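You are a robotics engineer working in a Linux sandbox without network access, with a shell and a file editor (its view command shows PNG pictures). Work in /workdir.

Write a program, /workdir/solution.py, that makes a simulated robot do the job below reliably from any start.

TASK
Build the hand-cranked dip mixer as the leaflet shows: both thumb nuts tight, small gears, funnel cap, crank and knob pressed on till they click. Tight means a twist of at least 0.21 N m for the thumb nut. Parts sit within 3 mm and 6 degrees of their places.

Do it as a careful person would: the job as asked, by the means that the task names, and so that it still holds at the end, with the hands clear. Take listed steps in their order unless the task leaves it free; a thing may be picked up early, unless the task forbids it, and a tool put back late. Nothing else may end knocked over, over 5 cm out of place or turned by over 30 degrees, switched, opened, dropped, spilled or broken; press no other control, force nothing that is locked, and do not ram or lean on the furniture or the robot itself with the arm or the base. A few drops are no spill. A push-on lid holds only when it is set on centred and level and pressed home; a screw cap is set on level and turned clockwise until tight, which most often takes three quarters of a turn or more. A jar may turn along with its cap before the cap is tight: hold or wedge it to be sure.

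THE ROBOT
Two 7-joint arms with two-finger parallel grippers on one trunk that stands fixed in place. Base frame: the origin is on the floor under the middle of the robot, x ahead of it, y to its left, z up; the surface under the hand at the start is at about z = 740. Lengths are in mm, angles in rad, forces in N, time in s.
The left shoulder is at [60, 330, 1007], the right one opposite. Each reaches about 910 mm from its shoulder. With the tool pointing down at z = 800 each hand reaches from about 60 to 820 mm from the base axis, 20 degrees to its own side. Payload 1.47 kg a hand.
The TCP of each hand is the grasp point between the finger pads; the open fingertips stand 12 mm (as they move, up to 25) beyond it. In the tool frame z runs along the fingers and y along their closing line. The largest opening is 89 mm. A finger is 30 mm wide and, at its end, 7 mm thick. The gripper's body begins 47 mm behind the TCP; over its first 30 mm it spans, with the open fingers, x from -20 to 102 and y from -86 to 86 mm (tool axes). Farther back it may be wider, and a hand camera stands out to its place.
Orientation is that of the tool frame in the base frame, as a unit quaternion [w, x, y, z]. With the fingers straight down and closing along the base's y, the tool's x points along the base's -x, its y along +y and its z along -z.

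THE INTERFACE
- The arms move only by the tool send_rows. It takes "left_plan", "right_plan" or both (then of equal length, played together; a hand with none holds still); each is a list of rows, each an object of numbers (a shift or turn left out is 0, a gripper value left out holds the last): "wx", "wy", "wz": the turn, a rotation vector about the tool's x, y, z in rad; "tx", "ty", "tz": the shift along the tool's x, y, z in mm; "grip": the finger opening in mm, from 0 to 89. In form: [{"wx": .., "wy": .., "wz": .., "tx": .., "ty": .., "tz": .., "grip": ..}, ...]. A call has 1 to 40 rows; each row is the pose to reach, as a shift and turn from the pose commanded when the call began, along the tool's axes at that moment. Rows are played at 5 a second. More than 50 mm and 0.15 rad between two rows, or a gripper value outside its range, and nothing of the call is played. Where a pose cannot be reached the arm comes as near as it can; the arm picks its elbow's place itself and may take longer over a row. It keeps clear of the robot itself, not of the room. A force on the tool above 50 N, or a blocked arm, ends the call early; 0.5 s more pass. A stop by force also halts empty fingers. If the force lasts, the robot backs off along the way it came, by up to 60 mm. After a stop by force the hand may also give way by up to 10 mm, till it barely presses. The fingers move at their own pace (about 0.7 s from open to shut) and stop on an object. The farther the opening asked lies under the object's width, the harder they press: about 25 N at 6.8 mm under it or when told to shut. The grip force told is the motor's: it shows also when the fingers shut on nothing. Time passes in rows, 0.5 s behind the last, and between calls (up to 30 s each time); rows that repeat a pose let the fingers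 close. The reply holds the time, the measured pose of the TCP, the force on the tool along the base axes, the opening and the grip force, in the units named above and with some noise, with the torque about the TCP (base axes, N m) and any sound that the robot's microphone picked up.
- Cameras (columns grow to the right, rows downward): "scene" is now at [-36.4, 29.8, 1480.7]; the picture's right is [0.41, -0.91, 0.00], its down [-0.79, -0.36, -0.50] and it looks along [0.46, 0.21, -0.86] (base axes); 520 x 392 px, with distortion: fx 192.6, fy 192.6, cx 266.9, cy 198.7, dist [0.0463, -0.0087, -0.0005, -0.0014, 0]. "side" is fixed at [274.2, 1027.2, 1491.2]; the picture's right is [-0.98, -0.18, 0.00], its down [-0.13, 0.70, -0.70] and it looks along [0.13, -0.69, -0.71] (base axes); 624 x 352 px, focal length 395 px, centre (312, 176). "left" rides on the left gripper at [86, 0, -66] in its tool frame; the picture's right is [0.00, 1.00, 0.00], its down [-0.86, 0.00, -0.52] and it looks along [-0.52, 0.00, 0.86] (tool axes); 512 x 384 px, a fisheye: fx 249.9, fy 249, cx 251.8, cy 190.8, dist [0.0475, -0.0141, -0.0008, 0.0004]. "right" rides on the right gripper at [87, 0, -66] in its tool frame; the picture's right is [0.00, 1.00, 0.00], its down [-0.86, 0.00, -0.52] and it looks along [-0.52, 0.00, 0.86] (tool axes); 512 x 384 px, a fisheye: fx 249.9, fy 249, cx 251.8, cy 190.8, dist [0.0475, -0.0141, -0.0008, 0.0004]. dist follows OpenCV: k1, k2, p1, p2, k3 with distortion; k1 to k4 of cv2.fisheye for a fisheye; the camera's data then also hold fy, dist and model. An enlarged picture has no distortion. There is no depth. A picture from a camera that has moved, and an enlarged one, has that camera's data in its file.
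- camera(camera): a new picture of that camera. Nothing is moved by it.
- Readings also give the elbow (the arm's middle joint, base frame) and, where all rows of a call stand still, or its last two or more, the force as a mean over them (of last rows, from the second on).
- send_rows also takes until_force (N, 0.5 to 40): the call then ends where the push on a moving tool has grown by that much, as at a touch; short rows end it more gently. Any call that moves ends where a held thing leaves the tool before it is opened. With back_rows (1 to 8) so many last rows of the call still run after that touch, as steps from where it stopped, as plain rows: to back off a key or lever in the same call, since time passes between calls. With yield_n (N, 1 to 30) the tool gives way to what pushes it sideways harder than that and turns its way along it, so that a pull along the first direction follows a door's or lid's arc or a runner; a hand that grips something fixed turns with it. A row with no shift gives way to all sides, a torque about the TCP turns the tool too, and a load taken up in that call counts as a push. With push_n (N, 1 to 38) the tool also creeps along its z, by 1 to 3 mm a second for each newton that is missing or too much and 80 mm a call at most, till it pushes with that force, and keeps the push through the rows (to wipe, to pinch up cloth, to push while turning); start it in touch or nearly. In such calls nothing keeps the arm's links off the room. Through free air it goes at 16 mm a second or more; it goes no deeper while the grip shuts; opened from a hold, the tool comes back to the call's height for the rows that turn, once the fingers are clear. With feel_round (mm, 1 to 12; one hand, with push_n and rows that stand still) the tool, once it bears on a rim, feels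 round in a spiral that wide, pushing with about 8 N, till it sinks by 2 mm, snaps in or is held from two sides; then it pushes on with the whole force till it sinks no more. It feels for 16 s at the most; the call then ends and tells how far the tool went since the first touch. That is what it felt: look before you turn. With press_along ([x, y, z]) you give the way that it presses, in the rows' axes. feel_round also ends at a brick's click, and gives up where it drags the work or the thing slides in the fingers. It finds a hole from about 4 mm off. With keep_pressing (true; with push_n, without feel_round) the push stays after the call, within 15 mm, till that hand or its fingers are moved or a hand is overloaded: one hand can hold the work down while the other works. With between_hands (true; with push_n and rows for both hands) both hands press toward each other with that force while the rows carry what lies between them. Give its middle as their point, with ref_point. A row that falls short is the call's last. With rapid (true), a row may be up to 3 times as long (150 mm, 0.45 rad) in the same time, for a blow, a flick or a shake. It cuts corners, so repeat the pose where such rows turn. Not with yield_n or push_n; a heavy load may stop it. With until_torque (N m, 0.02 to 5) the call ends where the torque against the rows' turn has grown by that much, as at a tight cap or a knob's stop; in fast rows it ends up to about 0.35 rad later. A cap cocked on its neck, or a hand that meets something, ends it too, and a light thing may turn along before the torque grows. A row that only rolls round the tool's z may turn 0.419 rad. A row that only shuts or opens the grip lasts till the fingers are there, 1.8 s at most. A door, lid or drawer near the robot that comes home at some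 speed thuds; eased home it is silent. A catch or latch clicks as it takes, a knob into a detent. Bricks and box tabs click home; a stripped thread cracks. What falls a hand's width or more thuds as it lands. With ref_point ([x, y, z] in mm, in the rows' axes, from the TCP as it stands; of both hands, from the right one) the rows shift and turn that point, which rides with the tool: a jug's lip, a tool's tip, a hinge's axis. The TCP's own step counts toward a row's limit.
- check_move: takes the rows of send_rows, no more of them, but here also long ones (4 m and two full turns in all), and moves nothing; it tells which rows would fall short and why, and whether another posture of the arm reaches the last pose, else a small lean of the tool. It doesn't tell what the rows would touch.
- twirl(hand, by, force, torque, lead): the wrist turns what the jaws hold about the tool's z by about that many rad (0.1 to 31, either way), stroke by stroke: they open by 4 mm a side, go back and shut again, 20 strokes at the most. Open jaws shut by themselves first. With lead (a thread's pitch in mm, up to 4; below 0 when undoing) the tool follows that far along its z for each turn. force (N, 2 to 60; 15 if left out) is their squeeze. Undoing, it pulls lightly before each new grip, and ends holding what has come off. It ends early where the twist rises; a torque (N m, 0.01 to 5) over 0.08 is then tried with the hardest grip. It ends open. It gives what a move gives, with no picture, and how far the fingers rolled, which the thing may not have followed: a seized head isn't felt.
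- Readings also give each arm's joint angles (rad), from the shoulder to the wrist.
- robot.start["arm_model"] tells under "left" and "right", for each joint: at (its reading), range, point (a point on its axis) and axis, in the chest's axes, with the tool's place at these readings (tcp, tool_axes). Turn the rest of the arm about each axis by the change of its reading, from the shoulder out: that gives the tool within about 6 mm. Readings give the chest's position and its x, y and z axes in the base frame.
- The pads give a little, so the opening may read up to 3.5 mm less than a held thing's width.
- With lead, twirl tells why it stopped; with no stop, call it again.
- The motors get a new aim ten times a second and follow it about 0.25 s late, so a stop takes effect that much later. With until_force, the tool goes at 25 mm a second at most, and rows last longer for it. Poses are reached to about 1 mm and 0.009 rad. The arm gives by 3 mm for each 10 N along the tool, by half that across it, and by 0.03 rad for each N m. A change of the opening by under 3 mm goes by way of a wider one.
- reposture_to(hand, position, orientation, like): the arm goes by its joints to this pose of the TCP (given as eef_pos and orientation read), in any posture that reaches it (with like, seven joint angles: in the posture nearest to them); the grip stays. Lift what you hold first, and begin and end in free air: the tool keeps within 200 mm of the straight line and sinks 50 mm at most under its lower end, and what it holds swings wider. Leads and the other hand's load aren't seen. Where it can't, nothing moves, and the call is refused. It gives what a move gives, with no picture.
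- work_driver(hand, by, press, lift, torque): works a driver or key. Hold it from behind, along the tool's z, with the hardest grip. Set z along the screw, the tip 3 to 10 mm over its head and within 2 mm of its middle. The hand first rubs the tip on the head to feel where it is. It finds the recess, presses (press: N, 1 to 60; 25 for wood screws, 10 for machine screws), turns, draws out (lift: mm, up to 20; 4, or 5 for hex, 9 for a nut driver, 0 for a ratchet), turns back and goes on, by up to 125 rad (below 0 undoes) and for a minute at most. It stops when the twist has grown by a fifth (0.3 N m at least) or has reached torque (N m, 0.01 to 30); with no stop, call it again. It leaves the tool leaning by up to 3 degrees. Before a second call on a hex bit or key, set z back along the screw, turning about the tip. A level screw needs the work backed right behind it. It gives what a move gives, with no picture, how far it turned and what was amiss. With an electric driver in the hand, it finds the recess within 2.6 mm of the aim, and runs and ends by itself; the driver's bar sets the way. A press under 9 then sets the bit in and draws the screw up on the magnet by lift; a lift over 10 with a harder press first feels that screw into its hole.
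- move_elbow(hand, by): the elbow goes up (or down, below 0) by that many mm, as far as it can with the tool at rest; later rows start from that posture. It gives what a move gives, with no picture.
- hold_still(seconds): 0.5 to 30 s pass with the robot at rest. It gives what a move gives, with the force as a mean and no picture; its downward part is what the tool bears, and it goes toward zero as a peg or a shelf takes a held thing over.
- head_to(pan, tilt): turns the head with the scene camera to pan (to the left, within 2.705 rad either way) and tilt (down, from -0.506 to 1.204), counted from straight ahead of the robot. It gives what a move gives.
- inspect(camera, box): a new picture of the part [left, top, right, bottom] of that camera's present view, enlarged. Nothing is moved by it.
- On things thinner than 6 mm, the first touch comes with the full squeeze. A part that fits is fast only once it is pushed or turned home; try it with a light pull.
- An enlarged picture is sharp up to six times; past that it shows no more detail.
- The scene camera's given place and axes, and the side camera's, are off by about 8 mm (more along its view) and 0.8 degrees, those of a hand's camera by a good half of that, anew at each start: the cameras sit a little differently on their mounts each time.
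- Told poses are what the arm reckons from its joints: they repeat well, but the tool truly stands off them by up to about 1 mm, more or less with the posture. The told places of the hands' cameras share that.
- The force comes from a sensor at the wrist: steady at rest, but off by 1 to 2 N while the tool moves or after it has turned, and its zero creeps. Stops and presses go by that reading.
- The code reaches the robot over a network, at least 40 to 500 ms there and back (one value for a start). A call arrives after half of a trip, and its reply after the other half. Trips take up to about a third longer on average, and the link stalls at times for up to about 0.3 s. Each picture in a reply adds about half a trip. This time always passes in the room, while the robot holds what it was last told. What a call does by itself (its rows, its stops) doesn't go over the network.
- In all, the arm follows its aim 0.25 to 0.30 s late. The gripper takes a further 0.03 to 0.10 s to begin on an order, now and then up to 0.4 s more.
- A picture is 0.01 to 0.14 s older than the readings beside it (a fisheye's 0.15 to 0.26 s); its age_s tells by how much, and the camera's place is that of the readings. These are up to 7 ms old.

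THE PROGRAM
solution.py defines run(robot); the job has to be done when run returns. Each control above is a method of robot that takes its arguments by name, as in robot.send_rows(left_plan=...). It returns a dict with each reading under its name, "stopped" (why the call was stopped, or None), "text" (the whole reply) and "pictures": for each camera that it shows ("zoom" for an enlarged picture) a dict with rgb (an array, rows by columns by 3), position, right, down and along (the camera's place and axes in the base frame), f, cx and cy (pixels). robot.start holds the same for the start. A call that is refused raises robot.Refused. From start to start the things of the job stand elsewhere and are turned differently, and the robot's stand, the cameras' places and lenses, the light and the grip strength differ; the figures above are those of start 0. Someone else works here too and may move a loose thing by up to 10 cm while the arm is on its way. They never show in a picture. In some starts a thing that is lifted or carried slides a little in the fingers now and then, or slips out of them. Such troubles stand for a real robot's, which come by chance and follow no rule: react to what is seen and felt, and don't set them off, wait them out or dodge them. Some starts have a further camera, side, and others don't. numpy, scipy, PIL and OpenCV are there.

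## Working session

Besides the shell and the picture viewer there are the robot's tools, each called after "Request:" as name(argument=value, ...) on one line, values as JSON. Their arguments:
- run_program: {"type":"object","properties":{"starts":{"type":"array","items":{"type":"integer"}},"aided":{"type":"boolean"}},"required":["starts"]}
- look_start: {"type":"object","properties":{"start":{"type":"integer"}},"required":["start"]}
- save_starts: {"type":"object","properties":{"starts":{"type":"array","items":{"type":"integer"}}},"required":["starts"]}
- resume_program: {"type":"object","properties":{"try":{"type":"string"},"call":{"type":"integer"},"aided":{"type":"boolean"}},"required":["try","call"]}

Start 0 reads:
time_s: 0.0
left_eef_pos: [443.7, 292.4, 1040.2]
left_orientation: [0.0, -0.001, 1.0, 0.0]
left_contact_force: [0.0, 0.0, 0.0]
left_wrist_torque: [0.0, 0.0, 0.0]
left_width: 88.8
left_grasp_force: 0.0
left_joint angles: [1.227, -0.571, -0.888, 2.129, -0.438, 1.414, -2.642]
left_elbow: [53.8, 467.0, 1271.0]
right_eef_pos: [441.6, -137.1, 1019.5]
right_orientation: [-0.001, 0.003, 1.0, 0.002]
right_contact_force: [0.0, 0.0, 0.0]
right_wrist_torque: [0.0, 0.0, 0.0]
right_width: 88.8
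right_grasp_force: 0.0
right_joint angles: [0.984, -0.192, -0.478, 2.072, -0.089, 1.243, -2.594]
right_elbow: [74.8, -352.0, 1303.9]
chest position: [0.0, 0.1, 1007.0]
chest axes: [[1.0, 0.0004, 0.0], [-0.0004, 1.0, 0.0], [0.0, 0.0, 1.0]]
head pan, tilt: [0.426, 1.044]
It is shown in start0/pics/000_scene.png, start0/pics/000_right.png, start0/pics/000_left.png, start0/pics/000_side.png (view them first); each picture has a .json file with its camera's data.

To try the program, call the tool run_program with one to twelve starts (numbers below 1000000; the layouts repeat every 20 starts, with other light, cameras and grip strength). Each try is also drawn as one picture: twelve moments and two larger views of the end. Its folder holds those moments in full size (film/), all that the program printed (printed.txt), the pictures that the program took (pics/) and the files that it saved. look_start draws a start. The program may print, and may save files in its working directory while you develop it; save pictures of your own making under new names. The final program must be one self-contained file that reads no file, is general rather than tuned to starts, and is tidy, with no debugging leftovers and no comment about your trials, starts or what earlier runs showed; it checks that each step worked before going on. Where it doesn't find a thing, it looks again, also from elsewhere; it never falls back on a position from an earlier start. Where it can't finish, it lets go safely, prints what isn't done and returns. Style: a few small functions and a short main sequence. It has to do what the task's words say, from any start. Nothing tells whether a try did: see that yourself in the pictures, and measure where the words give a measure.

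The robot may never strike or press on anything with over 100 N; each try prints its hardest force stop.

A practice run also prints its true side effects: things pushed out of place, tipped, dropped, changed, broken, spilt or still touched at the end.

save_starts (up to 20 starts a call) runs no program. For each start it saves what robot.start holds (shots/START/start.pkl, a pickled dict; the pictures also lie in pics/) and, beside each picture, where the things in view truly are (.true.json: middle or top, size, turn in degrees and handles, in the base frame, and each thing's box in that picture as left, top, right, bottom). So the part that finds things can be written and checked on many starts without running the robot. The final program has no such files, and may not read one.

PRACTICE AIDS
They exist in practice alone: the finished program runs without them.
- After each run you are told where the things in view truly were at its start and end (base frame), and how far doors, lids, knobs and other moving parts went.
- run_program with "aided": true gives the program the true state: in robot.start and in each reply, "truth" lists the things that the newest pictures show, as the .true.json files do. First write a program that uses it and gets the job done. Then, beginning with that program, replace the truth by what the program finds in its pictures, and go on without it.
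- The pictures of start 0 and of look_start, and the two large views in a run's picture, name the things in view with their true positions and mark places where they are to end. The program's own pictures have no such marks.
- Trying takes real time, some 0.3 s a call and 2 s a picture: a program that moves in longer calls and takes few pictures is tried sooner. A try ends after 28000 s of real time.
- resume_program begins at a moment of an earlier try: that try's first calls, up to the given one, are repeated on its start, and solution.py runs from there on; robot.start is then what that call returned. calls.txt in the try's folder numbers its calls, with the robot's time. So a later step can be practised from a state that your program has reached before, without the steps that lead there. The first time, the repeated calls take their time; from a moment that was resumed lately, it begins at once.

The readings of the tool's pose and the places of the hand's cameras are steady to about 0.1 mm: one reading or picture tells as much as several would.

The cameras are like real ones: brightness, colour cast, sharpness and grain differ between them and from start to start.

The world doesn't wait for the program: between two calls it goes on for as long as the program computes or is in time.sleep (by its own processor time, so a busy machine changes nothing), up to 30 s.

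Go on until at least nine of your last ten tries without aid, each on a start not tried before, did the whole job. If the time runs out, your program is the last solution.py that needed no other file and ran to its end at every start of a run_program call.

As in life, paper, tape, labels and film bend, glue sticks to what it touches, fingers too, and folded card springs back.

```bash
cd /workdir; ls -laR . | head -60; cat start0/pics/*.json | head -150; nproc; free -g; python3 -V
```

```text
.:
total 16
drwxr-xr-x  4 agent agent 4096 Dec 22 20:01 .
drwxr-xr-x 22 root  root  4096 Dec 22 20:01 ..
drwxr-xr-x  2 agent agent 4096 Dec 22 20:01 pics
drwxr-xr-x  3 agent agent 4096 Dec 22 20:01 start0

./pics:
total 8
drwxr-xr-x 2 agent agent 4096 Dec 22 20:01 .
drwxr-xr-x 4 agent agent 4096 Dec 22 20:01 ..

./start0:
total 12
drwxr-xr-x 3 agent agent 4096 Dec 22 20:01 .
drwxr-xr-x 4 agent agent 4096 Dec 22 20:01 ..
drwxr-xr-x 2 agent agent 4096 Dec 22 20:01 pics

./start0/pics:
total 1204
drwxr-xr-x 2 agent agent   4096 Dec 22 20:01 .
drwxr-xr-x 3 agent agent   4096 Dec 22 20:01 ..
-rw-r--r-- 1 agent agent    271 Jan  1  1970 000_left.json
-rw-r--r-- 1 agent agent 282983 Jan  1  1970 000_left.png
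-rw-r--r-- 1 agent agent    270 Jan  1  1970 000_right.json
-rw-r--r-- 1 agent agent 299920 Jan  1  1970 000_right.png
-rw-r--r-- 1 agent agent    275 Jan  1  1970 000_scene.json
-rw-r--r-- 1 agent agent 282901 Jan  1  1970 000_scene.png
-rw-r--r-- 1 agent agent    197 Jan  1  1970 000_side.json
-rw-r--r-- 1 agent agent 331545 Jan  1  1970 000_side.png
{"position": [357.9, 293.1, 1107.3], "right": [-0.0027, 1.0, -0.0015], "down": [0.8555, 0.0032, 0.5179], "along": [0.5179, 0.0001, -0.8555], "f": 249.9, "cx": 251.8, "cy": 190.8, "fy": 249.0, "dist": [0.0475, -0.0141, -0.0008, 0.0004], "model": "fisheye", "age_s": 0.207}{"position": [355.2, -136.7, 1086.4], "right": [0.0045, 1.0, 0.003], "down": [0.8563, -0.0053, 0.5165], "along": [0.5166, 0.0002, -0.8562], "f": 249.9, "cx": 251.8, "cy": 190.8, "fy": 249.0, "dist": [0.0475, -0.0141, -0.0008, 0.0004], "model": "fisheye", "age_s": 0.179}{"position": [-36.4, 29.8, 1480.7], "right": [0.4134, -0.9106, 0.0], "down": [-0.7873, -0.3574, -0.5025], "along": [0.4575, 0.2077, -0.8646], "f": 192.6, "cx": 266.9, "cy": 198.7, "fy": 192.6, "dist": [0.0463, -0.0087, -0.0005, -0.0014, 0], "model": "radial", "age_s": 0.031}{"position": [274.2, 1027.2, 1491.2], "right": [-0.984, -0.1781, 0.0], "down": [-0.1264, 0.6982, -0.7047], "along": [0.1255, -0.6934, -0.7095], "f": 394.7, "cx": 312.0, "cy": 176.0, "age_s": 0.052}2
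               total        used        free      shared  buff/cache   available
Mem:               3           0           3           0           0           3
Swap:              0           0           0
Python 3.13.15
```

View /workdir/start0/pics/000_scene.png

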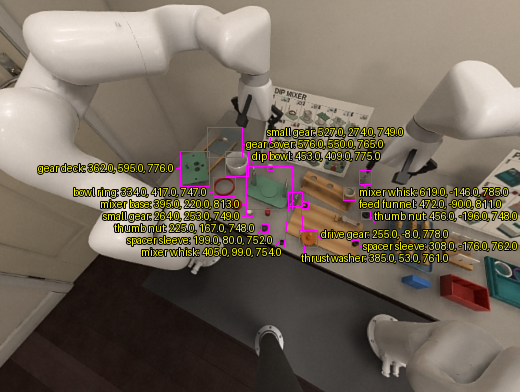

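View /workdir/start0/pics/000_right.png

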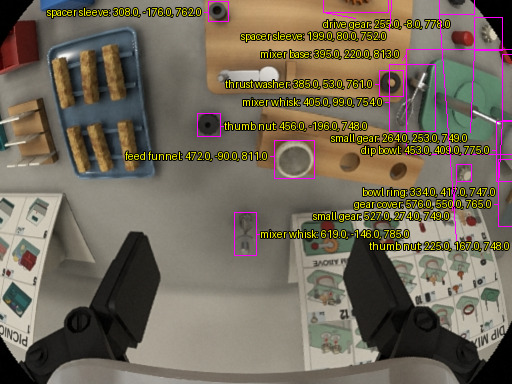

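View /workdir/start0/pics/000_left.png

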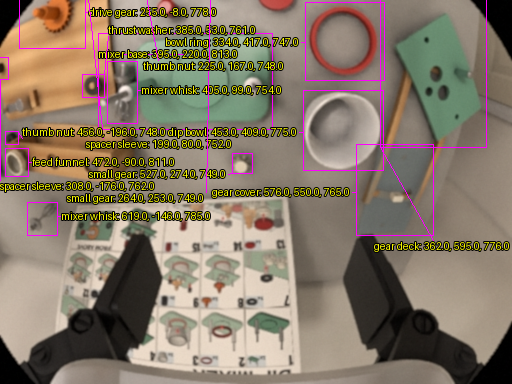

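View /workdir/start0/pics/000_side.png

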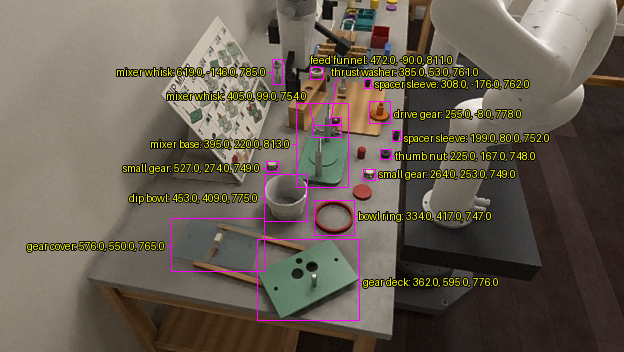

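Request:
save_starts(starts=[0,1,2,3,4,5,6,7,8,9,10,11,12,13,14,15,16,17,18,19])

```text
shots/0: start.pkl, pics/000_scene.true.json, pics/000_right.true.json, pics/000_left.true.json, pics/000_side.true.json
shots/1: start.pkl, pics/000_scene.true.json, pics/000_right.true.json, pics/000_left.true.json, pics/000_side.true.json
shots/2: start.pkl, pics/000_scene.true.json, pics/000_right.true.json, pics/000_left.true.json, pics/000_side.true.json
shots/3: start.pkl, pics/000_scene.true.json, pics/000_right.true.json, pics/000_left.true.json, pics/000_side.true.json
shots/4: start.pkl, pics/000_scene.true.json, pics/000_right.true.json, pics/000_left.true.json, pics/000_side.true.json
shots/5: start.pkl, pics/000_scene.true.json, pics/000_right.true.json, pics/000_left.true.json, pics/000_side.true.json
shots/6: start.pkl, pics/000_scene.true.json, pics/000_right.true.json, pics/000_left.true.json, pics/000_side.true.json
shots/7: start.pkl, pics/000_scene.true.json, pics/000_right.true.json, pics/000_left.true.json, pics/000_side.true.json
shots/8: start.pkl, pics/000_scene.true.json, pics/000_right.true.json, pics/000_left.true.json, pics/000_side.true.json
shots/9: start.pkl, pics/000_scene.true.json, pics/000_right.true.json, pics/000_left.true.json, pics/000_side.true.json
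shots/10: start.pkl, pics/000_scene.true.json, pics/000_right.true.json, pics/000_left.true.json, pics/000_side.true.json
shots/11: start.pkl, pics/000_scene.true.json, pics/000_right.true.json, pics/000_left.true.json, pics/000_side.true.json
shots/12: start.pkl, pics/000_scene.true.json, pics/000_right.true.json, pics/000_left.true.json, pics/000_side.true.json
shots/13: start.pkl, pics/000_scene.true.json, pics/000_right.true.json, pics/000_left.true.json, pics/000_side.true.json
shots/14: start.pkl, pics/000_scene.true.json, pics/000_right.true.json, pics/000_left.true.json, pics/000_side.true.json
shots/15: start.pkl, pics/000_scene.true.json, pics/000_right.true.json, pics/000_left.true.json, pics/000_side.true.json
shots/16: start.pkl, pics/000_scene.true.json, pics/000_right.true.json, pics/000_left.true.json, pics/000_side.true.json
shots/17: start.pkl, pics/000_scene.true.json, pics/000_right.true.json, pics/000_left.true.json, pics/000_side.true.json
shots/18: start.pkl, pics/000_scene.true.json, pics/000_right.true.json, pics/000_left.true.json, pics/000_side.true.json
shots/19: start.pkl, pics/000_scene.true.json, pics/000_right.true.json, pics/000_left.true.json, pics/000_side.true.json
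```

Request:
look_start(start=1)

```text
time_s: 0.0
left_eef_pos: [442.5, 135.4, 990.4]
left_orientation: [0.0, 0.0, 1.0, 0.0]
left_contact_force: [0.0, 0.0, 0.0]
left_wrist_torque: [0.0, 0.0, 0.0]
left_width: 88.8
left_grasp_force: 0.0
left_joint angles: [0.698, -0.152, -0.216, 2.135, -0.035, 1.155, -2.641]
left_elbow: [71.8, 335.1, 1304.1]
right_eef_pos: [428.8, -174.5, 1015.9]
right_orientation: [0.001, -0.001, 1.0, 0.0]
right_contact_force: [0.0, 0.0, 0.0]
right_wrist_torque: [0.0, 0.0, 0.0]
right_width: 88.8
right_grasp_force: 0.1
right_joint angles: [1.435, -0.443, -0.88, 2.159, -0.353, 1.293, -2.436]
right_elbow: [87.2, -430.0, 1286.0]
chest position: [0.1, 0.0, 1007.1]
chest axes: [[1.0, 0.0004, 0.0], [-0.0004, 1.0, 0.0], [0.0, 0.0, 1.0]]
head pan, tilt: [0.11, 0.979]
pictures: runs/002_start1/pics/000_scene.png, runs/002_start1/pics/000_right.png, runs/002_start1/pics/000_left.png, runs/002_start1/pics/000_side.png
```

```bash
cd /workdir; ls . runs runs/* shots/0 shots/0/pics; python3 -c "
import json
for c in ['scene','side','left','right']:
    d=json.load(open(f'shots/0/pics/000_{c}.true.json'))
    print(c, type(d))
    for t in (d if isinstance(d,list) else d.items()): print(t)
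"; pip list 2>/dev/null
```

```text
.:
pics
runs
shots
start0

runs:
002_start1

runs/002_start1:
pics

shots/0:
pics
start.pkl

shots/0/pics:
000_left.json
000_left.png
000_left.true.json
000_right.json
000_right.png
000_right.true.json
000_scene.json
000_scene.png
000_scene.true.json
000_side.json
000_side.png
000_side.true.json
scene <class 'dict'>
('time_s', 0.0)
('things', [{'name': 'mixer base', 'centre': [395.0, 220.0, 813.0], 'size': [190.0, 124.0, 146.0], 'yaw': -90.0, 'tilt': 0, 'foot_top_z': [740.0, 886.0], 'box': [246, 166, 292, 209]}, {'name': 'bowl ring', 'centre': [334.0, 417.0, 747.0], 'size': [94.0, 94.0, 14.0], 'yaw': -93.0, 'tilt': 0, 'foot_top_z': [740.0, 754.0], 'box': [213, 177, 235, 196]}, {'name': 'dip bowl', 'centre': [453.0, 409.0, 775.0], 'size': [102.0, 102.0, 71.0], 'yaw': -91.0, 'tilt': 0, 'foot_top_z': [740.0, 811.0], 'box': [225, 151, 248, 176]}, {'name': 'gear deck', 'centre': [362.0, 595.0, 776.0], 'size': [180.0, 116.0, 44.0], 'yaw': 40.0, 'tilt': 0, 'foot_top_z': [754.0, 798.0], 'box': [180, 151, 209, 186]}, {'name': 'mixer whisk', 'centre': [405.0, 99.0, 754.0], 'size': [32.0, 32.0, 91.0], 'yaw': -100.0, 'tilt': 85, 'foot_top_z': [728.0, 780.0], 'box': [288, 192, 302, 206]}, {'name': 'mixer whisk', 'centre': [619.0, -146.0, 785.0], 'size': [32.0, 32.0, 91.0], 'yaw': 128.0, 'tilt': 0, 'foot_top_z': [740.0, 831.0], 'box': [359, 170, 371, 184]}, {'name': 'thrust washer', 'centre': [385.0, 53.0, 761.0], 'size': [29.0, 29.0, 5.0], 'yaw': -90.0, 'tilt': 0, 'foot_top_z': [759.0, 764.0], 'box': [301, 202, 308, 208]}, {'name': 'drive gear', 'centre': [255.0, -8.0, 778.0], 'size': [65.0, 65.0, 56.0], 'yaw': 0.0, 'tilt': 0, 'foot_top_z': [750.0, 806.0], 'box': [299, 230, 317, 247]}, {'name': 'spacer sleeve', 'centre': [308.0, -176.0, 762.0], 'size':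 [19.0, 19.0, 24.0], 'yaw': -56.0, 'tilt': 0, 'foot_top_z': [750.0, 774.0], 'box': [351, 240, 359, 247]}, {'name': 'spacer sleeve', 'centre': [199.0, 80.0, 752.0], 'size': [19.0, 19.0, 24.0], 'yaw': 155.0, 'tilt': 0, 'foot_top_z': [740.0, 764.0], 'box': [279, 239, 284, 245]}, {'name': 'gear cover', 'centre': [576.0, 550.0, 765.0], 'size': [180.0, 112.0, 22.0], 'yaw': 0.0, 'tilt': 0, 'foot_top_z': [754.0, 776.0], 'box': [207, 127, 242, 157]}, {'name': 'feed funnel', 'centre': [472.0, -90.0, 811.0], 'size': [41.0, 41.0, 62.0], 'yaw': -98.0, 'tilt': 0, 'foot_top_z': [780.0, 841.0], 'box': [343, 187, 355, 200]}, {'name': 'small gear', 'centre': [527.0, 274.0, 749.0], 'size': [31.0, 32.0, 19.0], 'yaw': -87.0, 'tilt': 0, 'foot_top_z': [740.0, 759.0], 'box': [267, 163, 273, 170]}, {'name': 'small gear', 'centre': [264.0, 253.0, 749.0], 'size': [31.0, 32.0, 19.0], 'yaw': -44.0, 'tilt': 0, 'foot_top_z': [740.0, 759.0], 'box': [246, 209, 253, 216]}, {'name': 'thumb nut', 'centre': [225.0, 167.0, 748.0], 'size': [29.0, 29.0, 17.0], 'yaw': -16.0, 'tilt': 0, 'foot_top_z': [740.0, 757.0], 'box': [261, 224, 268, 232]}, {'name': 'thumb nut', 'centre': [456.0, -196.0, 748.0], 'size': [29.0, 29.0, 17.0], 'yaw': -62.0, 'tilt': 0, 'foot_top_z': [740.0, 757.0], 'box': [361, 211, 370, 219]}])
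side <class 'dict'>
('time_s', 0.0)
('things', [{'name': 'mixer base', 'centre': [395.0, 220.0, 813.0], 'size': [190.0, 124.0, 146.0], 'yaw': -90.0, 'tilt': 0, 'foot_top_z': [740.0, 886.0], 'box': [296, 103, 348, 187]}, {'name': 'bowl ring', 'centre': [334.0, 417.0, 747.0], 'size': [94.0, 94.0, 14.0], 'yaw': -93.0, 'tilt': 0, 'foot_top_z': [740.0, 754.0], 'box': [314, 200, 354, 235]}, {'name': 'dip bowl', 'centre': [453.0, 409.0, 775.0], 'size': [102.0, 102.0, 71.0], 'yaw': -91.0, 'tilt': 0, 'foot_top_z': [740.0, 811.0], 'box': [264, 174, 307, 221]}, {'name': 'gear deck', 'centre': [362.0, 595.0, 776.0], 'size': [180.0, 116.0, 44.0], 'yaw': 40.0, 'tilt': 0, 'foot_top_z': [754.0, 798.0], 'box': [257, 239, 359, 320]}, {'name': 'mixer whisk', 'centre': [405.0, 99.0, 754.0], 'size': [32.0, 32.0, 91.0], 'yaw': -100.0, 'tilt': 85, 'foot_top_z': [728.0, 780.0], 'box': [313, 125, 341, 137]}, {'name': 'mixer whisk', 'centre': [619.0, -146.0, 785.0], 'size': [32.0, 32.0, 91.0], 'yaw': 128.0, 'tilt': 0, 'foot_top_z': [740.0, 831.0], 'box': [272, 59, 282, 84]}, {'name': 'thrust washer', 'centre': [385.0, 53.0, 761.0], 'size': [29.0, 29.0, 5.0], 'yaw': -90.0, 'tilt': 0, 'foot_top_z': [759.0, 764.0], 'box': [331, 117, 341, 124]}, {'name': 'drive gear', 'centre': [255.0, -8.0, 778.0], 'size': [65.0, 65.0, 56.0], 'yaw': 0.0, 'tilt': 0, 'foot_top_z': [750.0, 806.0], 'box': [369, 101, 390, 123]}, {'name': 'spacer sleeve', 'centre': [308.0, -176.0, 762.0], 'size': [19.0, 19.0, 24.0], 'yaw': -56.0, 'tilt': 0, 'foot_top_z': [750.0, 774.0], 'box': [364, 79, 371, 88]}, {'name': 'spacer sleeve', 'centre': [199.0, 80.0, 752.0], 'size': [19.0, 19.0, 24.0], 'yaw': 155.0, 'tilt': 0, 'foot_top_z': [740.0, 764.0], 'box': [392, 130, 400, 141]}, {'name': 'gear cover', 'centre': [576.0, 550.0, 765.0], 'size':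 [180.0, 112.0, 22.0], 'yaw': 0.0, 'tilt': 0, 'foot_top_z': [754.0, 776.0], 'box': [171, 218, 264, 271]}, {'name': 'feed funnel', 'centre': [472.0, -90.0, 811.0], 'size': [41.0, 41.0, 62.0], 'yaw': -98.0, 'tilt': 0, 'foot_top_z': [780.0, 841.0], 'box': [310, 67, 323, 79]}, {'name': 'small gear', 'centre': [527.0, 274.0, 749.0], 'size': [31.0, 32.0, 19.0], 'yaw': -87.0, 'tilt': 0, 'foot_top_z': [740.0, 759.0], 'box': [266, 161, 278, 171]}, {'name': 'small gear', 'centre': [264.0, 253.0, 749.0], 'size': [31.0, 32.0, 19.0], 'yaw': -44.0, 'tilt': 0, 'foot_top_z': [740.0, 759.0], 'box': [363, 169, 375, 180]}, {'name': 'thumb nut', 'centre': [225.0, 167.0, 748.0], 'size': [29.0, 29.0, 17.0], 'yaw': -16.0, 'tilt': 0, 'foot_top_z': [740.0, 757.0], 'box': [380, 149, 391, 159]}, {'name': 'thumb nut', 'centre': [456.0, -196.0, 748.0], 'size': [29.0, 29.0, 17.0], 'yaw': -62.0, 'tilt': 0, 'foot_top_z': [740.0, 757.0]}])
left <class 'dict'>
('time_s', 0.0)
('things', [{'name': 'mixer base', 'centre': [395.0, 220.0, 813.0], 'size': [190.0, 124.0, 146.0], 'yaw': -90.0, 'tilt': 0, 'foot_top_z': [740.0, 886.0], 'box': [98, 33, 272, 129]}, {'name': 'bowl ring', 'centre': [334.0, 417.0, 747.0], 'size': [94.0, 94.0, 14.0], 'yaw': -93.0, 'tilt': 0, 'foot_top_z': [740.0, 754.0], 'box': [305, 2, 384, 80]}, {'name': 'dip bowl', 'centre': [453.0, 409.0, 775.0], 'size': [102.0, 102.0, 71.0], 'yaw': -91.0, 'tilt': 0, 'foot_top_z': [740.0, 811.0], 'box': [303, 90, 383, 170]}, {'name': 'gear deck', 'centre': [362.0, 595.0, 776.0], 'size': [180.0, 116.0, 44.0], 'yaw': 40.0, 'tilt': 0, 'foot_top_z': [754.0, 798.0], 'box': [380, -8, 486, 147]}, {'name': 'mixer whisk', 'centre': [405.0, 99.0, 754.0], 'size': [32.0, 32.0, 91.0], 'yaw': -100.0, 'tilt': 85, 'foot_top_z': [728.0, 780.0], 'box': [107, 61, 137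, 123]}, {'name': 'mixer whisk', 'centre': [619.0, -146.0, 785.0], 'size': [32.0, 32.0, 91.0], 'yaw': 128.0, 'tilt': 0, 'foot_top_z': [740.0, 831.0], 'box': [27, 202, 57, 235]}, {'name': 'thrust washer', 'centre': [385.0, 53.0, 761.0], 'size': [29.0, 29.0, 5.0], 'yaw': -90.0, 'tilt': 0, 'foot_top_z': [759.0, 764.0], 'box': [82, 74, 104, 97]}, {'name': 'drive gear', 'centre': [255.0, -8.0, 778.0], 'size': [65.0, 65.0, 56.0], 'yaw': 0.0, 'tilt': 0, 'foot_top_z': [750.0, 806.0], 'box': [19, -18, 85, 48]}, {'name': 'spacer sleeve', 'centre': [308.0, -176.0, 762.0], 'size': [19.0, 19.0, 24.0], 'yaw': -56.0, 'tilt': 0, 'foot_top_z': [750.0, 774.0], 'box': [-13, 57, 8, 79]}, {'name': 'spacer sleeve', 'centre': [199.0, 80.0, 752.0], 'size': [19.0, 19.0, 24.0], 'yaw': 155.0, 'tilt': 0, 'foot_top_z': [740.0, 764.0], 'box': [86, -50, 120, -21]}, {'name': 'gear cover', 'centre': [576.0, 550.0, 765.0], 'size': [180.0, 112.0, 22.0], 'yaw': 0.0, 'tilt': 0, 'foot_top_z': [754.0, 776.0], 'box': [356, 144, 433, 235]}, {'name': 'feed funnel', 'centre': [472.0, -90.0, 811.0], 'size': [41.0, 41.0, 62.0], 'yaw': -98.0, 'tilt': 0, 'foot_top_z': [780.0, 841.0], 'box': [5, 148, 28, 176]}, {'name': 'small gear', 'centre': [527.0, 274.0, 749.0], 'size': [31.0, 32.0, 19.0], 'yaw': -87.0, 'tilt': 0, 'foot_top_z': [740.0, 759.0], 'box': [232, 153, 252, 173]}, {'name': 'small gear', 'centre': [264.0, 253.0, 749.0], 'size': [31.0, 32.0, 19.0], 'yaw': -44.0, 'tilt': 0, 'foot_top_z': [740.0, 759.0], 'box': [210, -26, 236, -2]}, {'name': 'thumb nut', 'centre': [225.0, 167.0, 748.0], 'size': [29.0, 29.0, 17.0], 'yaw': -16.0, 'tilt': 0, 'foot_top_z': [740.0, 757.0], 'box': [143, -47, 174, -19]}, {'name': 'thumb nut', 'centre': [456.0, -196.0, 748.0], 'size': [29.0, 29.0, 17.0], 'yaw': -62.0, 'tilt': 0, 'foot_top_z':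 [740.0, 757.0], 'box': [5, 131, 18, 144]}])
right <class 'dict'>
('time_s', 0.0)
('things', [{'name': 'mixer base', 'centre': [395.0, 220.0, 813.0], 'size': [190.0, 124.0, 146.0], 'yaw': -90.0, 'tilt': 0, 'foot_top_z': [740.0, 886.0], 'box': [406, 49, 544, 154]}, {'name': 'bowl ring', 'centre': [334.0, 417.0, 747.0], 'size': [94.0, 94.0, 14.0], 'yaw': -93.0, 'tilt': 0, 'foot_top_z': [740.0, 754.0], 'box': [502, 54, 540, 120]}, {'name': 'dip bowl', 'centre': [453.0, 409.0, 775.0], 'size': [102.0, 102.0, 71.0], 'yaw': -91.0, 'tilt': 0, 'foot_top_z': [740.0, 811.0], 'box': [496, 121, 546, 181]}, {'name': 'gear deck', 'centre': [362.0, 595.0, 776.0], 'size': [180.0, 116.0, 44.0], 'yaw': 40.0, 'tilt': 0, 'foot_top_z': [754.0, 798.0]}, {'name': 'mixer whisk', 'centre': [405.0, 99.0, 754.0], 'size': [32.0, 32.0, 91.0], 'yaw': -100.0, 'tilt': 85, 'foot_top_z': [728.0, 780.0], 'box': [389, 64, 435, 131]}, {'name': 'mixer whisk', 'centre': [619.0, -146.0, 785.0], 'size': [32.0, 32.0, 91.0], 'yaw': 128.0, 'tilt': 0, 'foot_top_z': [740.0, 831.0], 'box': [234, 212, 256, 255]}, {'name': 'thrust washer', 'centre': [385.0, 53.0, 761.0], 'size': [29.0, 29.0, 5.0], 'yaw': -90.0, 'tilt': 0, 'foot_top_z': [759.0, 764.0], 'box': [379, 70, 403, 96]}, {'name': 'drive gear', 'centre': [255.0, -8.0, 778.0], 'size': [65.0, 65.0, 56.0], 'yaw': 0.0, 'tilt': 0, 'foot_top_z': [750.0, 806.0], 'box': [323, -47, 388, 12]}, {'name': 'spacer sleeve', 'centre': [308.0, -176.0, 762.0], 'size': [19.0, 19.0, 24.0], 'yaw': -56.0, 'tilt': 0, 'foot_top_z': [750.0, 774.0], 'box': [208, 1, 228, 21]}, {'name': 'spacer sleeve', 'centre': [199.0, 80.0, 752.0], 'size': [19.0, 19.0, 24.0], 'yaw': 155.0, 'tilt': 0, 'foot_top_z': [740.0, 764.0], 'box': [393, -55, 431, -22]}, {'name': 'gear cover', 'centre': [576.0, 550.0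, 765.0], 'size': [180.0, 112.0, 22.0], 'yaw': 0.0, 'tilt': 0, 'foot_top_z': [754.0, 776.0], 'box': [498, 159, 545, 226]}, {'name': 'feed funnel', 'centre': [472.0, -90.0, 811.0], 'size': [41.0, 41.0, 62.0], 'yaw': -98.0, 'tilt': 0, 'foot_top_z': [780.0, 841.0], 'box': [274, 140, 314, 178]}, {'name': 'small gear', 'centre': [527.0, 274.0, 749.0], 'size': [31.0, 32.0, 19.0], 'yaw': -87.0, 'tilt': 0, 'foot_top_z': [740.0, 759.0], 'box': [456, 164, 471, 181]}, {'name': 'small gear', 'centre': [264.0, 253.0, 749.0], 'size': [31.0, 32.0, 19.0], 'yaw': -44.0, 'tilt': 0, 'foot_top_z': [740.0, 759.0], 'box': [474, 17, 502, 50]}, {'name': 'thumb nut', 'centre': [225.0, 167.0, 748.0], 'size': [29.0, 29.0, 17.0], 'yaw': -16.0, 'tilt': 0, 'foot_top_z': [740.0, 757.0], 'box': [439, -22, 474, 14]}, {'name': 'thumb nut', 'centre': [456.0, -196.0, 748.0], 'size': [29.0, 29.0, 17.0], 'yaw': -62.0, 'tilt': 0, 'foot_top_z': [740.0, 757.0], 'box': [197, 113, 220, 136]}])
```

View /workdir/runs/002_start1/pics/000_side.png

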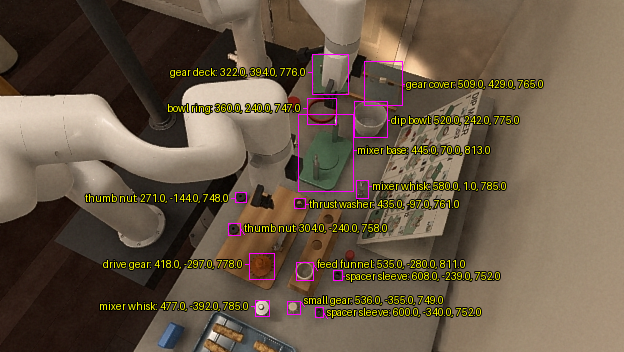

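```bash
cd /workdir; mkdir -p dev; cat > dev/tab.py <<'E'
import json,glob,pickle,collections
allp=collections.defaultdict(list)
for s in range(20):
    T={}
    for f in glob.glob(f'shots/{s}/pics/*.true.json'):
        for t in json.load(open(f))['things']:
            T[(t['name'],tuple(t['centre']))]=t
    for k,t in sorted(T.items()):
        allp[t['name']].append((s,t))
for n,l in allp.items():
    print(n, set(tuple(t['size']) for s,t in l), set(k for s,t in l for k in t))
    print('  '+' | '.join(f"{s}:{t['centre'][0]:.0f},{t['centre'][1]:.0f},{t['centre'][2]:.0f} y{t['yaw']:.0f}"+(f" T{t['tilt']}" if t['tilt'] else '') for s,t in l))
E
python3 dev/tab.py; python3 -c "
import pickle
d=pickle.load(open('shots/0/start.pkl','rb'))
for k,v in d.items():
    if k=='pictures': print({c:list(p) for c,p in v.items()})
    else: print(k, v if k!='text' else len(v))
"; python3 -c "import numpy,scipy,cv2,PIL;print(numpy.__version__,scipy.__version__,cv2.__version__,PIL.__version__)"; which gcc g++ cc; python3 -c "import matplotlib" 
```

```text
bowl ring {(94.0, 94.0, 14.0)} {'centre', 'foot_top_z', 'name', 'box', 'yaw', 'size', 'tilt'}
  0:334,417,747 y-93 | 1:360,240,747 y-90 | 2:437,425,747 y-87 | 3:441,343,747 y-93 | 4:304,436,747 y-1 | 5:294,112,747 y-21 | 6:415,230,747 y-89 | 7:291,300,747 y-84 | 8:362,385,747 y-74 | 9:259,286,747 y-2 | 10:294,191,747 y-110 | 11:394,368,747 y-96 | 12:348,389,747 y-75 | 13:311,303,747 y77 | 14:374,398,747 y-8 | 15:264,364,747 y110 | 16:257,61,747 y-73 | 17:420,337,747 y15 | 18:497,439,747 y-91 | 19:298,350,747 y72
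dip bowl {(102.0, 102.0, 71.0)} {'centre', 'foot_top_z', 'name', 'box', 'yaw', 'size', 'tilt'}
  0:453,409,775 y-91 | 1:520,242,775 y-90 | 2:638,421,775 y-85 | 3:559,308,775 y-91 | 4:438,412,775 y-81 | 5:527,345,775 y-92 | 6:532,242,775 y-92 | 7:502,298,775 y-94 | 8:507,388,775 y-96 | 9:470,342,775 y-90 | 10:470,192,775 y-90 | 11:551,351,775 y-86 | 12:502,391,775 y-99 | 13:506,308,775 y-91 | 14:596,391,775 y-91 | 15:500,356,775 y-96 | 16:484,288,775 y-93 | 17:594,375,775 y-10 | 18:647,390,775 y-80 | 19:534,335,775 y-86
drive gear {(65.0, 65.0, 56.0)} {'centre', 'foot_top_z', 'name', 'box', 'yaw', 'size', 'tilt'}
  0:255,-8,778 y0 | 1:418,-297,778 y-90 | 2:534,-29,778 y-59 | 3:351,-365,768 y-170 | 4:247,-255,768 y-161 | 5:426,-237,778 y11 | 6:624,-368,768 y-115 | 7:346,-131,778 y-53 | 8:317,-220,773 y-67 T11 | 9:333,-255,776 y-90 T17 | 10:391,-327,778 y-177 | 11:305,1,768 y-44 | 12:319,139,768 y156 | 13:349,-314,774 y-78 T13 | 14:360,-110,778 y-31 | 15:418,-197,778 y-90 | 16:223,-162,774 y50 T12 | 17:577,-276,768 y175 | 18:470,-123,778 y161 | 19:420,-285,768 y84
feed funnel {(41.0, 41.0, 62.0)} {'centre', 'foot_top_z', 'name', 'box', 'yaw', 'size', 'tilt'}
  0:472,-90,811 y-98 | 1:535,-280,811 y-90 | 2:635,-130,811 y-90 | 3:574,-196,811 y-92 | 4:485,-130,811 y-90 | 5:532,-183,811 y-89 | 6:581,-268,811 y-91 | 7:485,-230,811 y-90 | 8:523,-117,811 y-92 | 9:488,-196,811 y-92 | 10:485,-330,811 y-90 | 11:622,-156,811 y-112 | 12:535,-130,811 y-90 | 13:558,-251,811 y-88 | 14:585,-130,811 y-90 | 15:540,-174,811 y-88 | 16:471,-250,811 y-94 | 17:580,-186,811 y-91 | 18:626,-155,811 y-95 | 19:508,-181,811 y-86
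gear cover {(180.0, 112.0, 22.0)} {'centre', 'foot_top_z', 'name', 'box', 'yaw', 'size', 'tilt'}
  0:576,550,765 y0 | 1:509,429,765 y-77 | 2:691,597,765 y-93 | 3:609,490,765 y-93 | 4:530,605,762 y37 T6 | 5:588,525,765 y49 T8 | 6:725,434,765 y-5 T8 | 7:459,464,762 y-7 T5 | 8:593,558,765 y27 | 9:518,522,765 y155 | 10:515,353,765 y-85 | 11:553,518,765 y-84 | 12:627,564,765 y-12 | 13:463,474,765 y-90 | 14:576,554,765 y-92 | 15:596,529,765 y-88 | 16:474,473,765 y-129 | 17:599,562,765 y98 | 18:709,567,763 y-5 T6 | 19:479,473,763 y4 T6
gear deck {(180.0, 116.0, 44.0)} {'centre', 'foot_top_z', 'name', 'box', 'yaw', 'size', 'tilt'}
  0:362,595,776 y40 | 1:322,394,776 y116 | 2:520,604,776 y93 | 3:415,457,775 y-9 T7 | 4:227,544,776 y-112 | 5:340,404,774 y-171 T11 | 6:483,409,775 y-167 T6 | 7:236,258,774 y-93 T9 | 8:363,490,776 y99 | 9:261,558,776 y89 | 10:330,269,776 y100 | 11:390,449,776 y99 | 12:404,548,776 y-164 | 13:313,473,776 y-90 | 14:392,454,776 y12 | 15:419,535,776 y-28 | 16:236,419,776 y67 | 17:416,492,776 y77 | 18:435,447,775 y88 T2 | 19:257,556,776 y-3 T13
mixer base {(190.0, 124.0, 146.0)} {'centre', 'foot_top_z', 'name', 'box', 'yaw', 'size', 'tilt'}
  0:395,220,813 y-90 | 1:445,70,813 y-90 | 2:493,225,813 y86 | 3:507,111,813 y-85 | 4:404,203,813 y-84 | 5:445,170,813 y-90 | 6:532,65,813 y-91 | 7:447,111,813 y78 | 8:524,215,813 y-92 | 9:400,173,813 y-95 | 10:395,20,813 y-90 | 11:494,152,813 y-85 | 12:445,220,813 y-90 | 13:431,126,813 y-94 | 14:524,207,813 y-95 | 15:445,170,813 y-90 | 16:398,98,813 y-90 | 17:495,170,813 y-90 | 18:578,204,813 y13 | 19:419,157,813 y-95
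mixer whisk {(32.0, 32.0, 91.0)} {'centre', 'foot_top_z', 'name', 'box', 'yaw', 'size', 'tilt'}
  0:405,99,754 y-100 T85 | 0:619,-146,785 y128 | 1:477,-392,785 y-165 | 1:580,1,785 y112 | 2:602,66,792 y-92 T3 | 2:689,45,785 y-171 | 3:308,-197,785 y-81 | 3:614,116,785 y156 | 4:472,-210,785 y98 | 4:617,-75,785 y-176 | 5:517,40,785 y-85 | 5:632,-112,785 y121 | 6:403,5,785 y-63 | 6:632,-177,785 y37 | 7:204,69,785 y-128 | 7:644,-160,785 y84 | 8:339,267,785 y81 | 8:597,63,785 y125 | 9:188,-134,785 y144 | 9:235,180,785 y-163 | 10:485,-255,792 y-90 | 10:497,38,785 y-179 | 11:362,-319,785 y-103 | 11:563,-272,785 y86 | 12:536,-218,785 y-9 | 12:581,-46,785 y18 | 13:596,162,785 y44 | 13:597,-24,785 y19 | 14:671,116,785 y-120 | 14:698,-162,785 y127 | 15:555,239,785 y-81 | 15:645,-100,785 y-138 | 16:542,-244,785 y113 | 16:573,-304,785 y-173 | 17:646,103,785 y-114 | 17:744,-193,785 y-71 | 18:558,11,760 y-111 T77 | 18:629,74,785 y-8 | 19:303,101,785 y-140 | 19:682,-133,785 y-44
small gear {(31.0, 32.0, 19.0)} {'centre', 'foot_top_z', 'name', 'box', 'yaw', 'size', 'tilt'}
  0:264,253,749 y-44 | 0:527,274,749 y-87 | 1:331,83,749 y-53 | 1:536,-355,749 y-54 | 2:371,-39,749 y140 | 2:613,153,749 y-81 | 3:327,178,757 y56 T43 | 3:472,-240,759 y-151 | 4:240,233,761 y-51 | 4:294,-170,759 y50 | 5:260,-22,749 y-39 | 5:609,9,749 y-149 | 6:339,-24,749 y152 | 6:350,143,749 y130 | 7:324,-342,749 y-178 | 7:618,-104,749 y-177 | 8:309,115,749 y177 | 8:398,-156,759 y-100 | 9:630,-94,749 y179 | 9:695,-128,749 y131 | 10:234,-54,749 y-147 | 10:313,-204,759 y-18 | 11:370,113,749 y-111 | 11:380,257,749 y-33 | 12:256,-97,749 y-119 | 12:338,255,749 y-164 | 13:376,-45,759 y68 | 13:558,98,749 y153 | 14:407,277,749 y118 | 14:497,-241,749 y43 | 15:339,128,749 y-36 | 15:380,-29,759 y77 | 16:198,-47,749 y-173 | 16:283,242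,761 y77 | 17:303,-28,749 y-147 | 17:312,-159,749 y47 | 18:343,-192,749 y86 | 18:372,46,749 y-41 | 19:222,151,749 y76 | 19:280,171,749 y104
spacer sleeve {(19.0, 19.0, 24.0)} {'centre', 'foot_top_z', 'name', 'box', 'yaw', 'size', 'tilt'}
  0:199,80,752 y155 | 0:308,-176,762 y-56 | 1:600,-340,752 y39 | 1:608,-239,752 y105 | 2:369,153,752 y137 | 2:696,197,752 y-160 | 3:315,-115,750 y2 T90 | 3:390,138,752 y-50 | 4:228,54,752 y-104 | 4:505,99,752 y114 | 5:353,275,752 y171 | 5:603,165,752 y-59 | 6:319,74,752 y12 | 6:418,-313,762 y-54 | 7:230,-353,752 y162 | 7:410,-271,762 y-103 | 8:378,176,752 y-39 | 8:713,-158,752 y108 | 9:294,126,752 y117 | 9:400,-172,762 y147 | 10:267,46,752 y5 | 10:290,-11,752 y-166 | 11:307,235,752 y-57 | 11:313,-209,752 y99 | 12:310,-246,752 y50 | 12:351,-247,752 y-174 | 13:320,10,752 y176 | 13:363,-176,762 y77 | 14:302,186,763 y142 | 14:428,-233,752 y-22 | 15:259,-185,752 y-94 | 15:447,50,752 y69 | 16:309,-55,762 y-109 | 16:523,80,752 y-165 | 17:387,225,752 y-62 | 17:392,162,752 y-142 | 18:366,225,752 y66 | 18:372,-35,752 y121 | 19:236,101,752 y101 | 19:627,-108,752 y-83
thrust washer {(29.0, 29.0, 5.0)} {'centre', 'foot_top_z', 'name', 'box', 'yaw', 'size', 'tilt'}
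  0:385,53,761 y-90 | 1:435,-97,761 y-90 | 2:535,53,761 y-90 | 3:485,-47,761 y-90 | 4:385,53,761 y-90 | 5:435,3,761 y-90 | 6:486,-119,761 y-99 | 7:385,-47,761 y-90 | 8:435,53,761 y-90 | 9:385,3,761 y-90 | 10:384,-144,761 y-89 | 11:485,3,761 y-90 | 12:435,53,761 y-90 | 13:435,-47,761 y-90 | 14:485,53,761 y-90 | 15:435,3,761 y-90 | 16:385,-47,761 y-90 | 17:485,3,761 y-90 | 18:535,53,761 y-90 | 19:385,3,761 y-90
thumb nut {(29.0, 29.0, 17.0)} {'centre', 'foot_top_z', 'name', 'box', 'yaw', 'size', 'tilt'}
  0:225,167,748 y-16 | 0:456,-196,748 y-62 | 1:271,-144,748 y-153 | 1:304,-240,758 y-176 | 2:382,307,748 y26 | 2:415,47,758 y125 | 3:392,67,748 y118 | 3:680,-145,748 y-147 | 4:223,147,748 y159 | 4:384,-169,758 y-47 | 5:425,-105,758 y-99 | 5:434,-54,758 y178 | 6:396,-169,758 y98 | 6:399,-99,758 y108 | 7:200,-219,748 y-34 | 7:312,52,748 y-112 | 8:403,268,748 y155 | 8:550,-196,748 y85 | 9:197,-216,748 y-99 | 9:403,-244,758 y-120 | 10:204,-385,748 y96 | 10:577,-342,748 y-7 | 11:426,-18,758 y-169 | 11:513,-55,758 y139 | 12:325,-79,758 y-93 | 12:455,-243,748 y-142 | 13:266,-197,748 y103 | 13:478,-348,748 y158 | 14:324,103,748 y-28 | 14:701,-77,748 y-62 | 15:245,-244,748 y-46 | 15:324,194,748 y-131 | 16:217,-329,748 y22 | 16:447,-344,748 y121 | 17:308,-216,748 y-143 | 17:502,-64,758 y146 | 18:407,-261,748 y38 | 18:539,-32,758 y94 | 19:219,-112,748 y-25 | 19:401,-169,758 y179
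stopped None
text 754
time_s 0.0
left_eef_pos [443.7, 292.4, 1040.2]
left_orientation [0.0, -0.001, 1.0, 0.0]
left_contact_force [0.0, 0.0, 0.0]
left_wrist_torque [0.0, 0.0, 0.0]
left_width 88.8
left_grasp_force 0.0
left_joint angles [1.227, -0.571, -0.888, 2.129, -0.438, 1.414, -2.642]
left_elbow [53.8, 467.0, 1271.0]
right_eef_pos [441.6, -137.1, 1019.5]
right_orientation [-0.001, 0.003, 1.0, 0.002]
right_contact_force [0.0, 0.0, 0.0]
right_wrist_torque [0.0, 0.0, 0.0]
right_width 88.8
right_grasp_force 0.0
right_joint angles [0.984, -0.192, -0.478, 2.072, -0.089, 1.243, -2.594]
right_elbow [74.8, -352.0, 1303.9]
chest position [0.0, 0.1, 1007.0]
chest axes [[1.0, 0.0004, 0.0], [-0.0004, 1.0, 0.0], [0.0, 0.0, 1.0]]
head pan, tilt [0.426, 1.044]
{'scene': ['position', 'right', 'down', 'along', 'f', 'cx', 'cy', 'fy', 'dist', 'model', 'age_s', 'rgb'], 'right': ['position', 'right', 'down', 'along', 'f', 'cx', 'cy', 'fy', 'dist', 'model', 'age_s', 'rgb'], 'left': ['position', 'right', 'down', 'along', 'f', 'cx', 'cy', 'fy', 'dist', 'model', 'age_s', 'rgb'], 'side': ['position', 'right', 'down', 'along', 'f', 'cx', 'cy', 'age_s', 'rgb']}
arm_model {'left': {'at': [1.22697, -0.5709, -0.8882, 2.12913, -0.4379, 1.41302, -2.64313], 'range': [[-3.05433, 3.05433], [-2.02458, 2.05949], [-3.05433, 3.05433], [-0.05236, 3.15905], [-3.05433, 3.05433], [-1.65806, 3.10669], [-3.05433, 3.05433]], 'point': [[60.0, 330.0, 0.0], [60.0, 330.0, 0.0], [6.6, 479.1, 246.5], [54.4, 466.6, 264.4], [377.0, 328.8, 280.1], [377.0, 328.8, 280.1], [443.8, 292.4, 183.2]], 'axis': [[0.0, 0.0, -1.0], [0.9414, 0.3372, 0.0], [0.1822, -0.5088, -0.8414], [0.3738, 0.8273, -0.4193], [-0.8679, 0.4715, 0.1565], [0.4773, 0.8787, -0.0006], [-0.0003, 0.0008, 1.0]], 'slides': [False, False, False, False, False, False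, False], 'tcp': [443.8, 292.3, 33.4], 'tool_axes': [[-1.0, -0.0009, -0.0003], [-0.0009, 1.0, -0.0008], [0.0003, -0.0008, -1.0]]}, 'right': {'at': [0.98367, -0.19234, -0.47735, 2.07153, -0.08884, 1.24198, -2.59321], 'range': [[-3.05433, 3.05433], [-2.02458, 2.05949], [-3.05433, 3.05433], [-0.05236, 3.15905], [-3.05433, 3.05433], [-1.65806, 3.10669], [-3.05433, 3.05433]], 'point': [[60.0, -330.0, 0.0], [60.0, -330.0, 0.0], [29.0, -376.6, 287.6], [74.4, -351.9, 296.5], [376.8, -177.4, 259.2], [376.8, -177.4, 259.2], [441.8, -137.8, 162.3]], 'axis': [[0.0, 0.0, 1.0], [-0.8325, 0.554, 0.0], [-0.1059, -0.1592, 0.9816], [-0.4896, 0.8675, 0.0878], [0.8101, 0.4899, -0.3222], [-0.5163, 0.8564, 0.0038], [-0.0013, 0.0037, -1.0]], 'slides': [False, False, False, False, False, False, False], 'tcp': [441.6, -137.3, 12.5], 'tool_axes': [[-1.0, 0.0058, 0.0014], [0.0058, 1.0, 0.0037], [-0.0013, 0.0037, -1.0]]}}
2.3.5 1.16.1 4.12.0 12.3.0which: no gcc in (/usr/local/sbin:/usr/local/bin:/usr/sbin:/usr/bin:/sbin:/bin)
which: no g++ in (/usr/local/sbin:/usr/local/bin:/usr/sbin:/usr/bin:/sbin:/bin)
which: no cc in (/usr/local/sbin:/usr/local/bin:/usr/sbin:/usr/bin:/sbin:/bin)
Traceback (most recent call last):
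  File "<string>", line 1, in <module>
    import matplotlib
ModuleNotFoundError: No module named 'matplotlib'
```

```bash
cd /workdir; cat > dev/mini.py <<'E'
import numpy as np, cv2
from scipy.spatial.transform import Rotation as Rot
def quatR(q): return Rot.from_quat([q[1],q[2],q[3],q[0]]).as_matrix()
def Rz(a): return Rot.from_euler('z',a).as_matrix()
def Ry(a): return Rot.from_euler('y',a).as_matrix()
def Rx(a): return Rot.from_euler('x',a).as_matrix()
DOWN=np.diag([-1.,1,-1])
class Arm:
    def __init__(s,robot,h):
        s.r=robot;s.h=h;s.p=np.array(robot.start[h+'_eef_pos'],float);s.R=quatR(robot.start[h+'_orientation'])
    def go(s,p,R=None,grip=None,step=45,astep=0.14,**kw):
        R=s.R if R is None else R; p=np.array(p,float)
        w=Rot.from_matrix(s.R.T@R).as_rotvec(); t=s.R.T@(p-s.p)
        n=int(max(1,np.ceil(np.linalg.norm(t)/step),np.ceil(np.linalg.norm(w)/astep)))
        rows=[dict(zip(['wx','wy','wz','tx','ty','tz'],map(float,np.r_[w,t]*(i+1)/n))) for i in range(n)]
        if grip is not None:
            for r in rows: r['grip']=grip
        out=s.r.send_rows(**{s.h+'_plan':rows},**kw)
        s.p=p;s.R=R
        if out['stopped']: print('stopped',out['stopped'])
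        return out
E
cat dev/mini.py > solution.py; cat >> solution.py <<'E'
def run(robot):
    L=Arm(robot,'left');Rr=Arm(robot,'right')
    o=L.go([420,170,1050],Ry(-0.35)@DOWN); print(o['text']); print(o.keys(), o['pictures'].keys())
    o=robot.camera(camera='left'); print(o['text'])
    for box in ([60,100,260,250],[230,100,430,250],[60,0,260,150],[230,0,430,150],[150,170,350,320]):
        o=robot.inspect(camera='left',box=box)
        print(o['text'], {k:(v if k!='rgb' else v.shape) for k,v in o['pictures']['zoom'].items()})
    o=robot.inspect(camera='scene',box=[260,85,380,175])
    print(o['text'], {k:(v if k!='rgb' else v.shape) for k,v in o['pictures']['zoom'].items()})
    o=robot.inspect(camera='side',box=[150,150,370,330])
    print(o['text'], {k:(v if k!='rgb' else v.shape) for k,v in o['pictures']['zoom'].items()})
    o=robot.inspect(camera='side',box=[270,50,420,200])
    o=robot.head_to(pan=0.0,tilt=0.9); print(o['text'], o['pictures'].keys())
E
```

```text
(no output)
```

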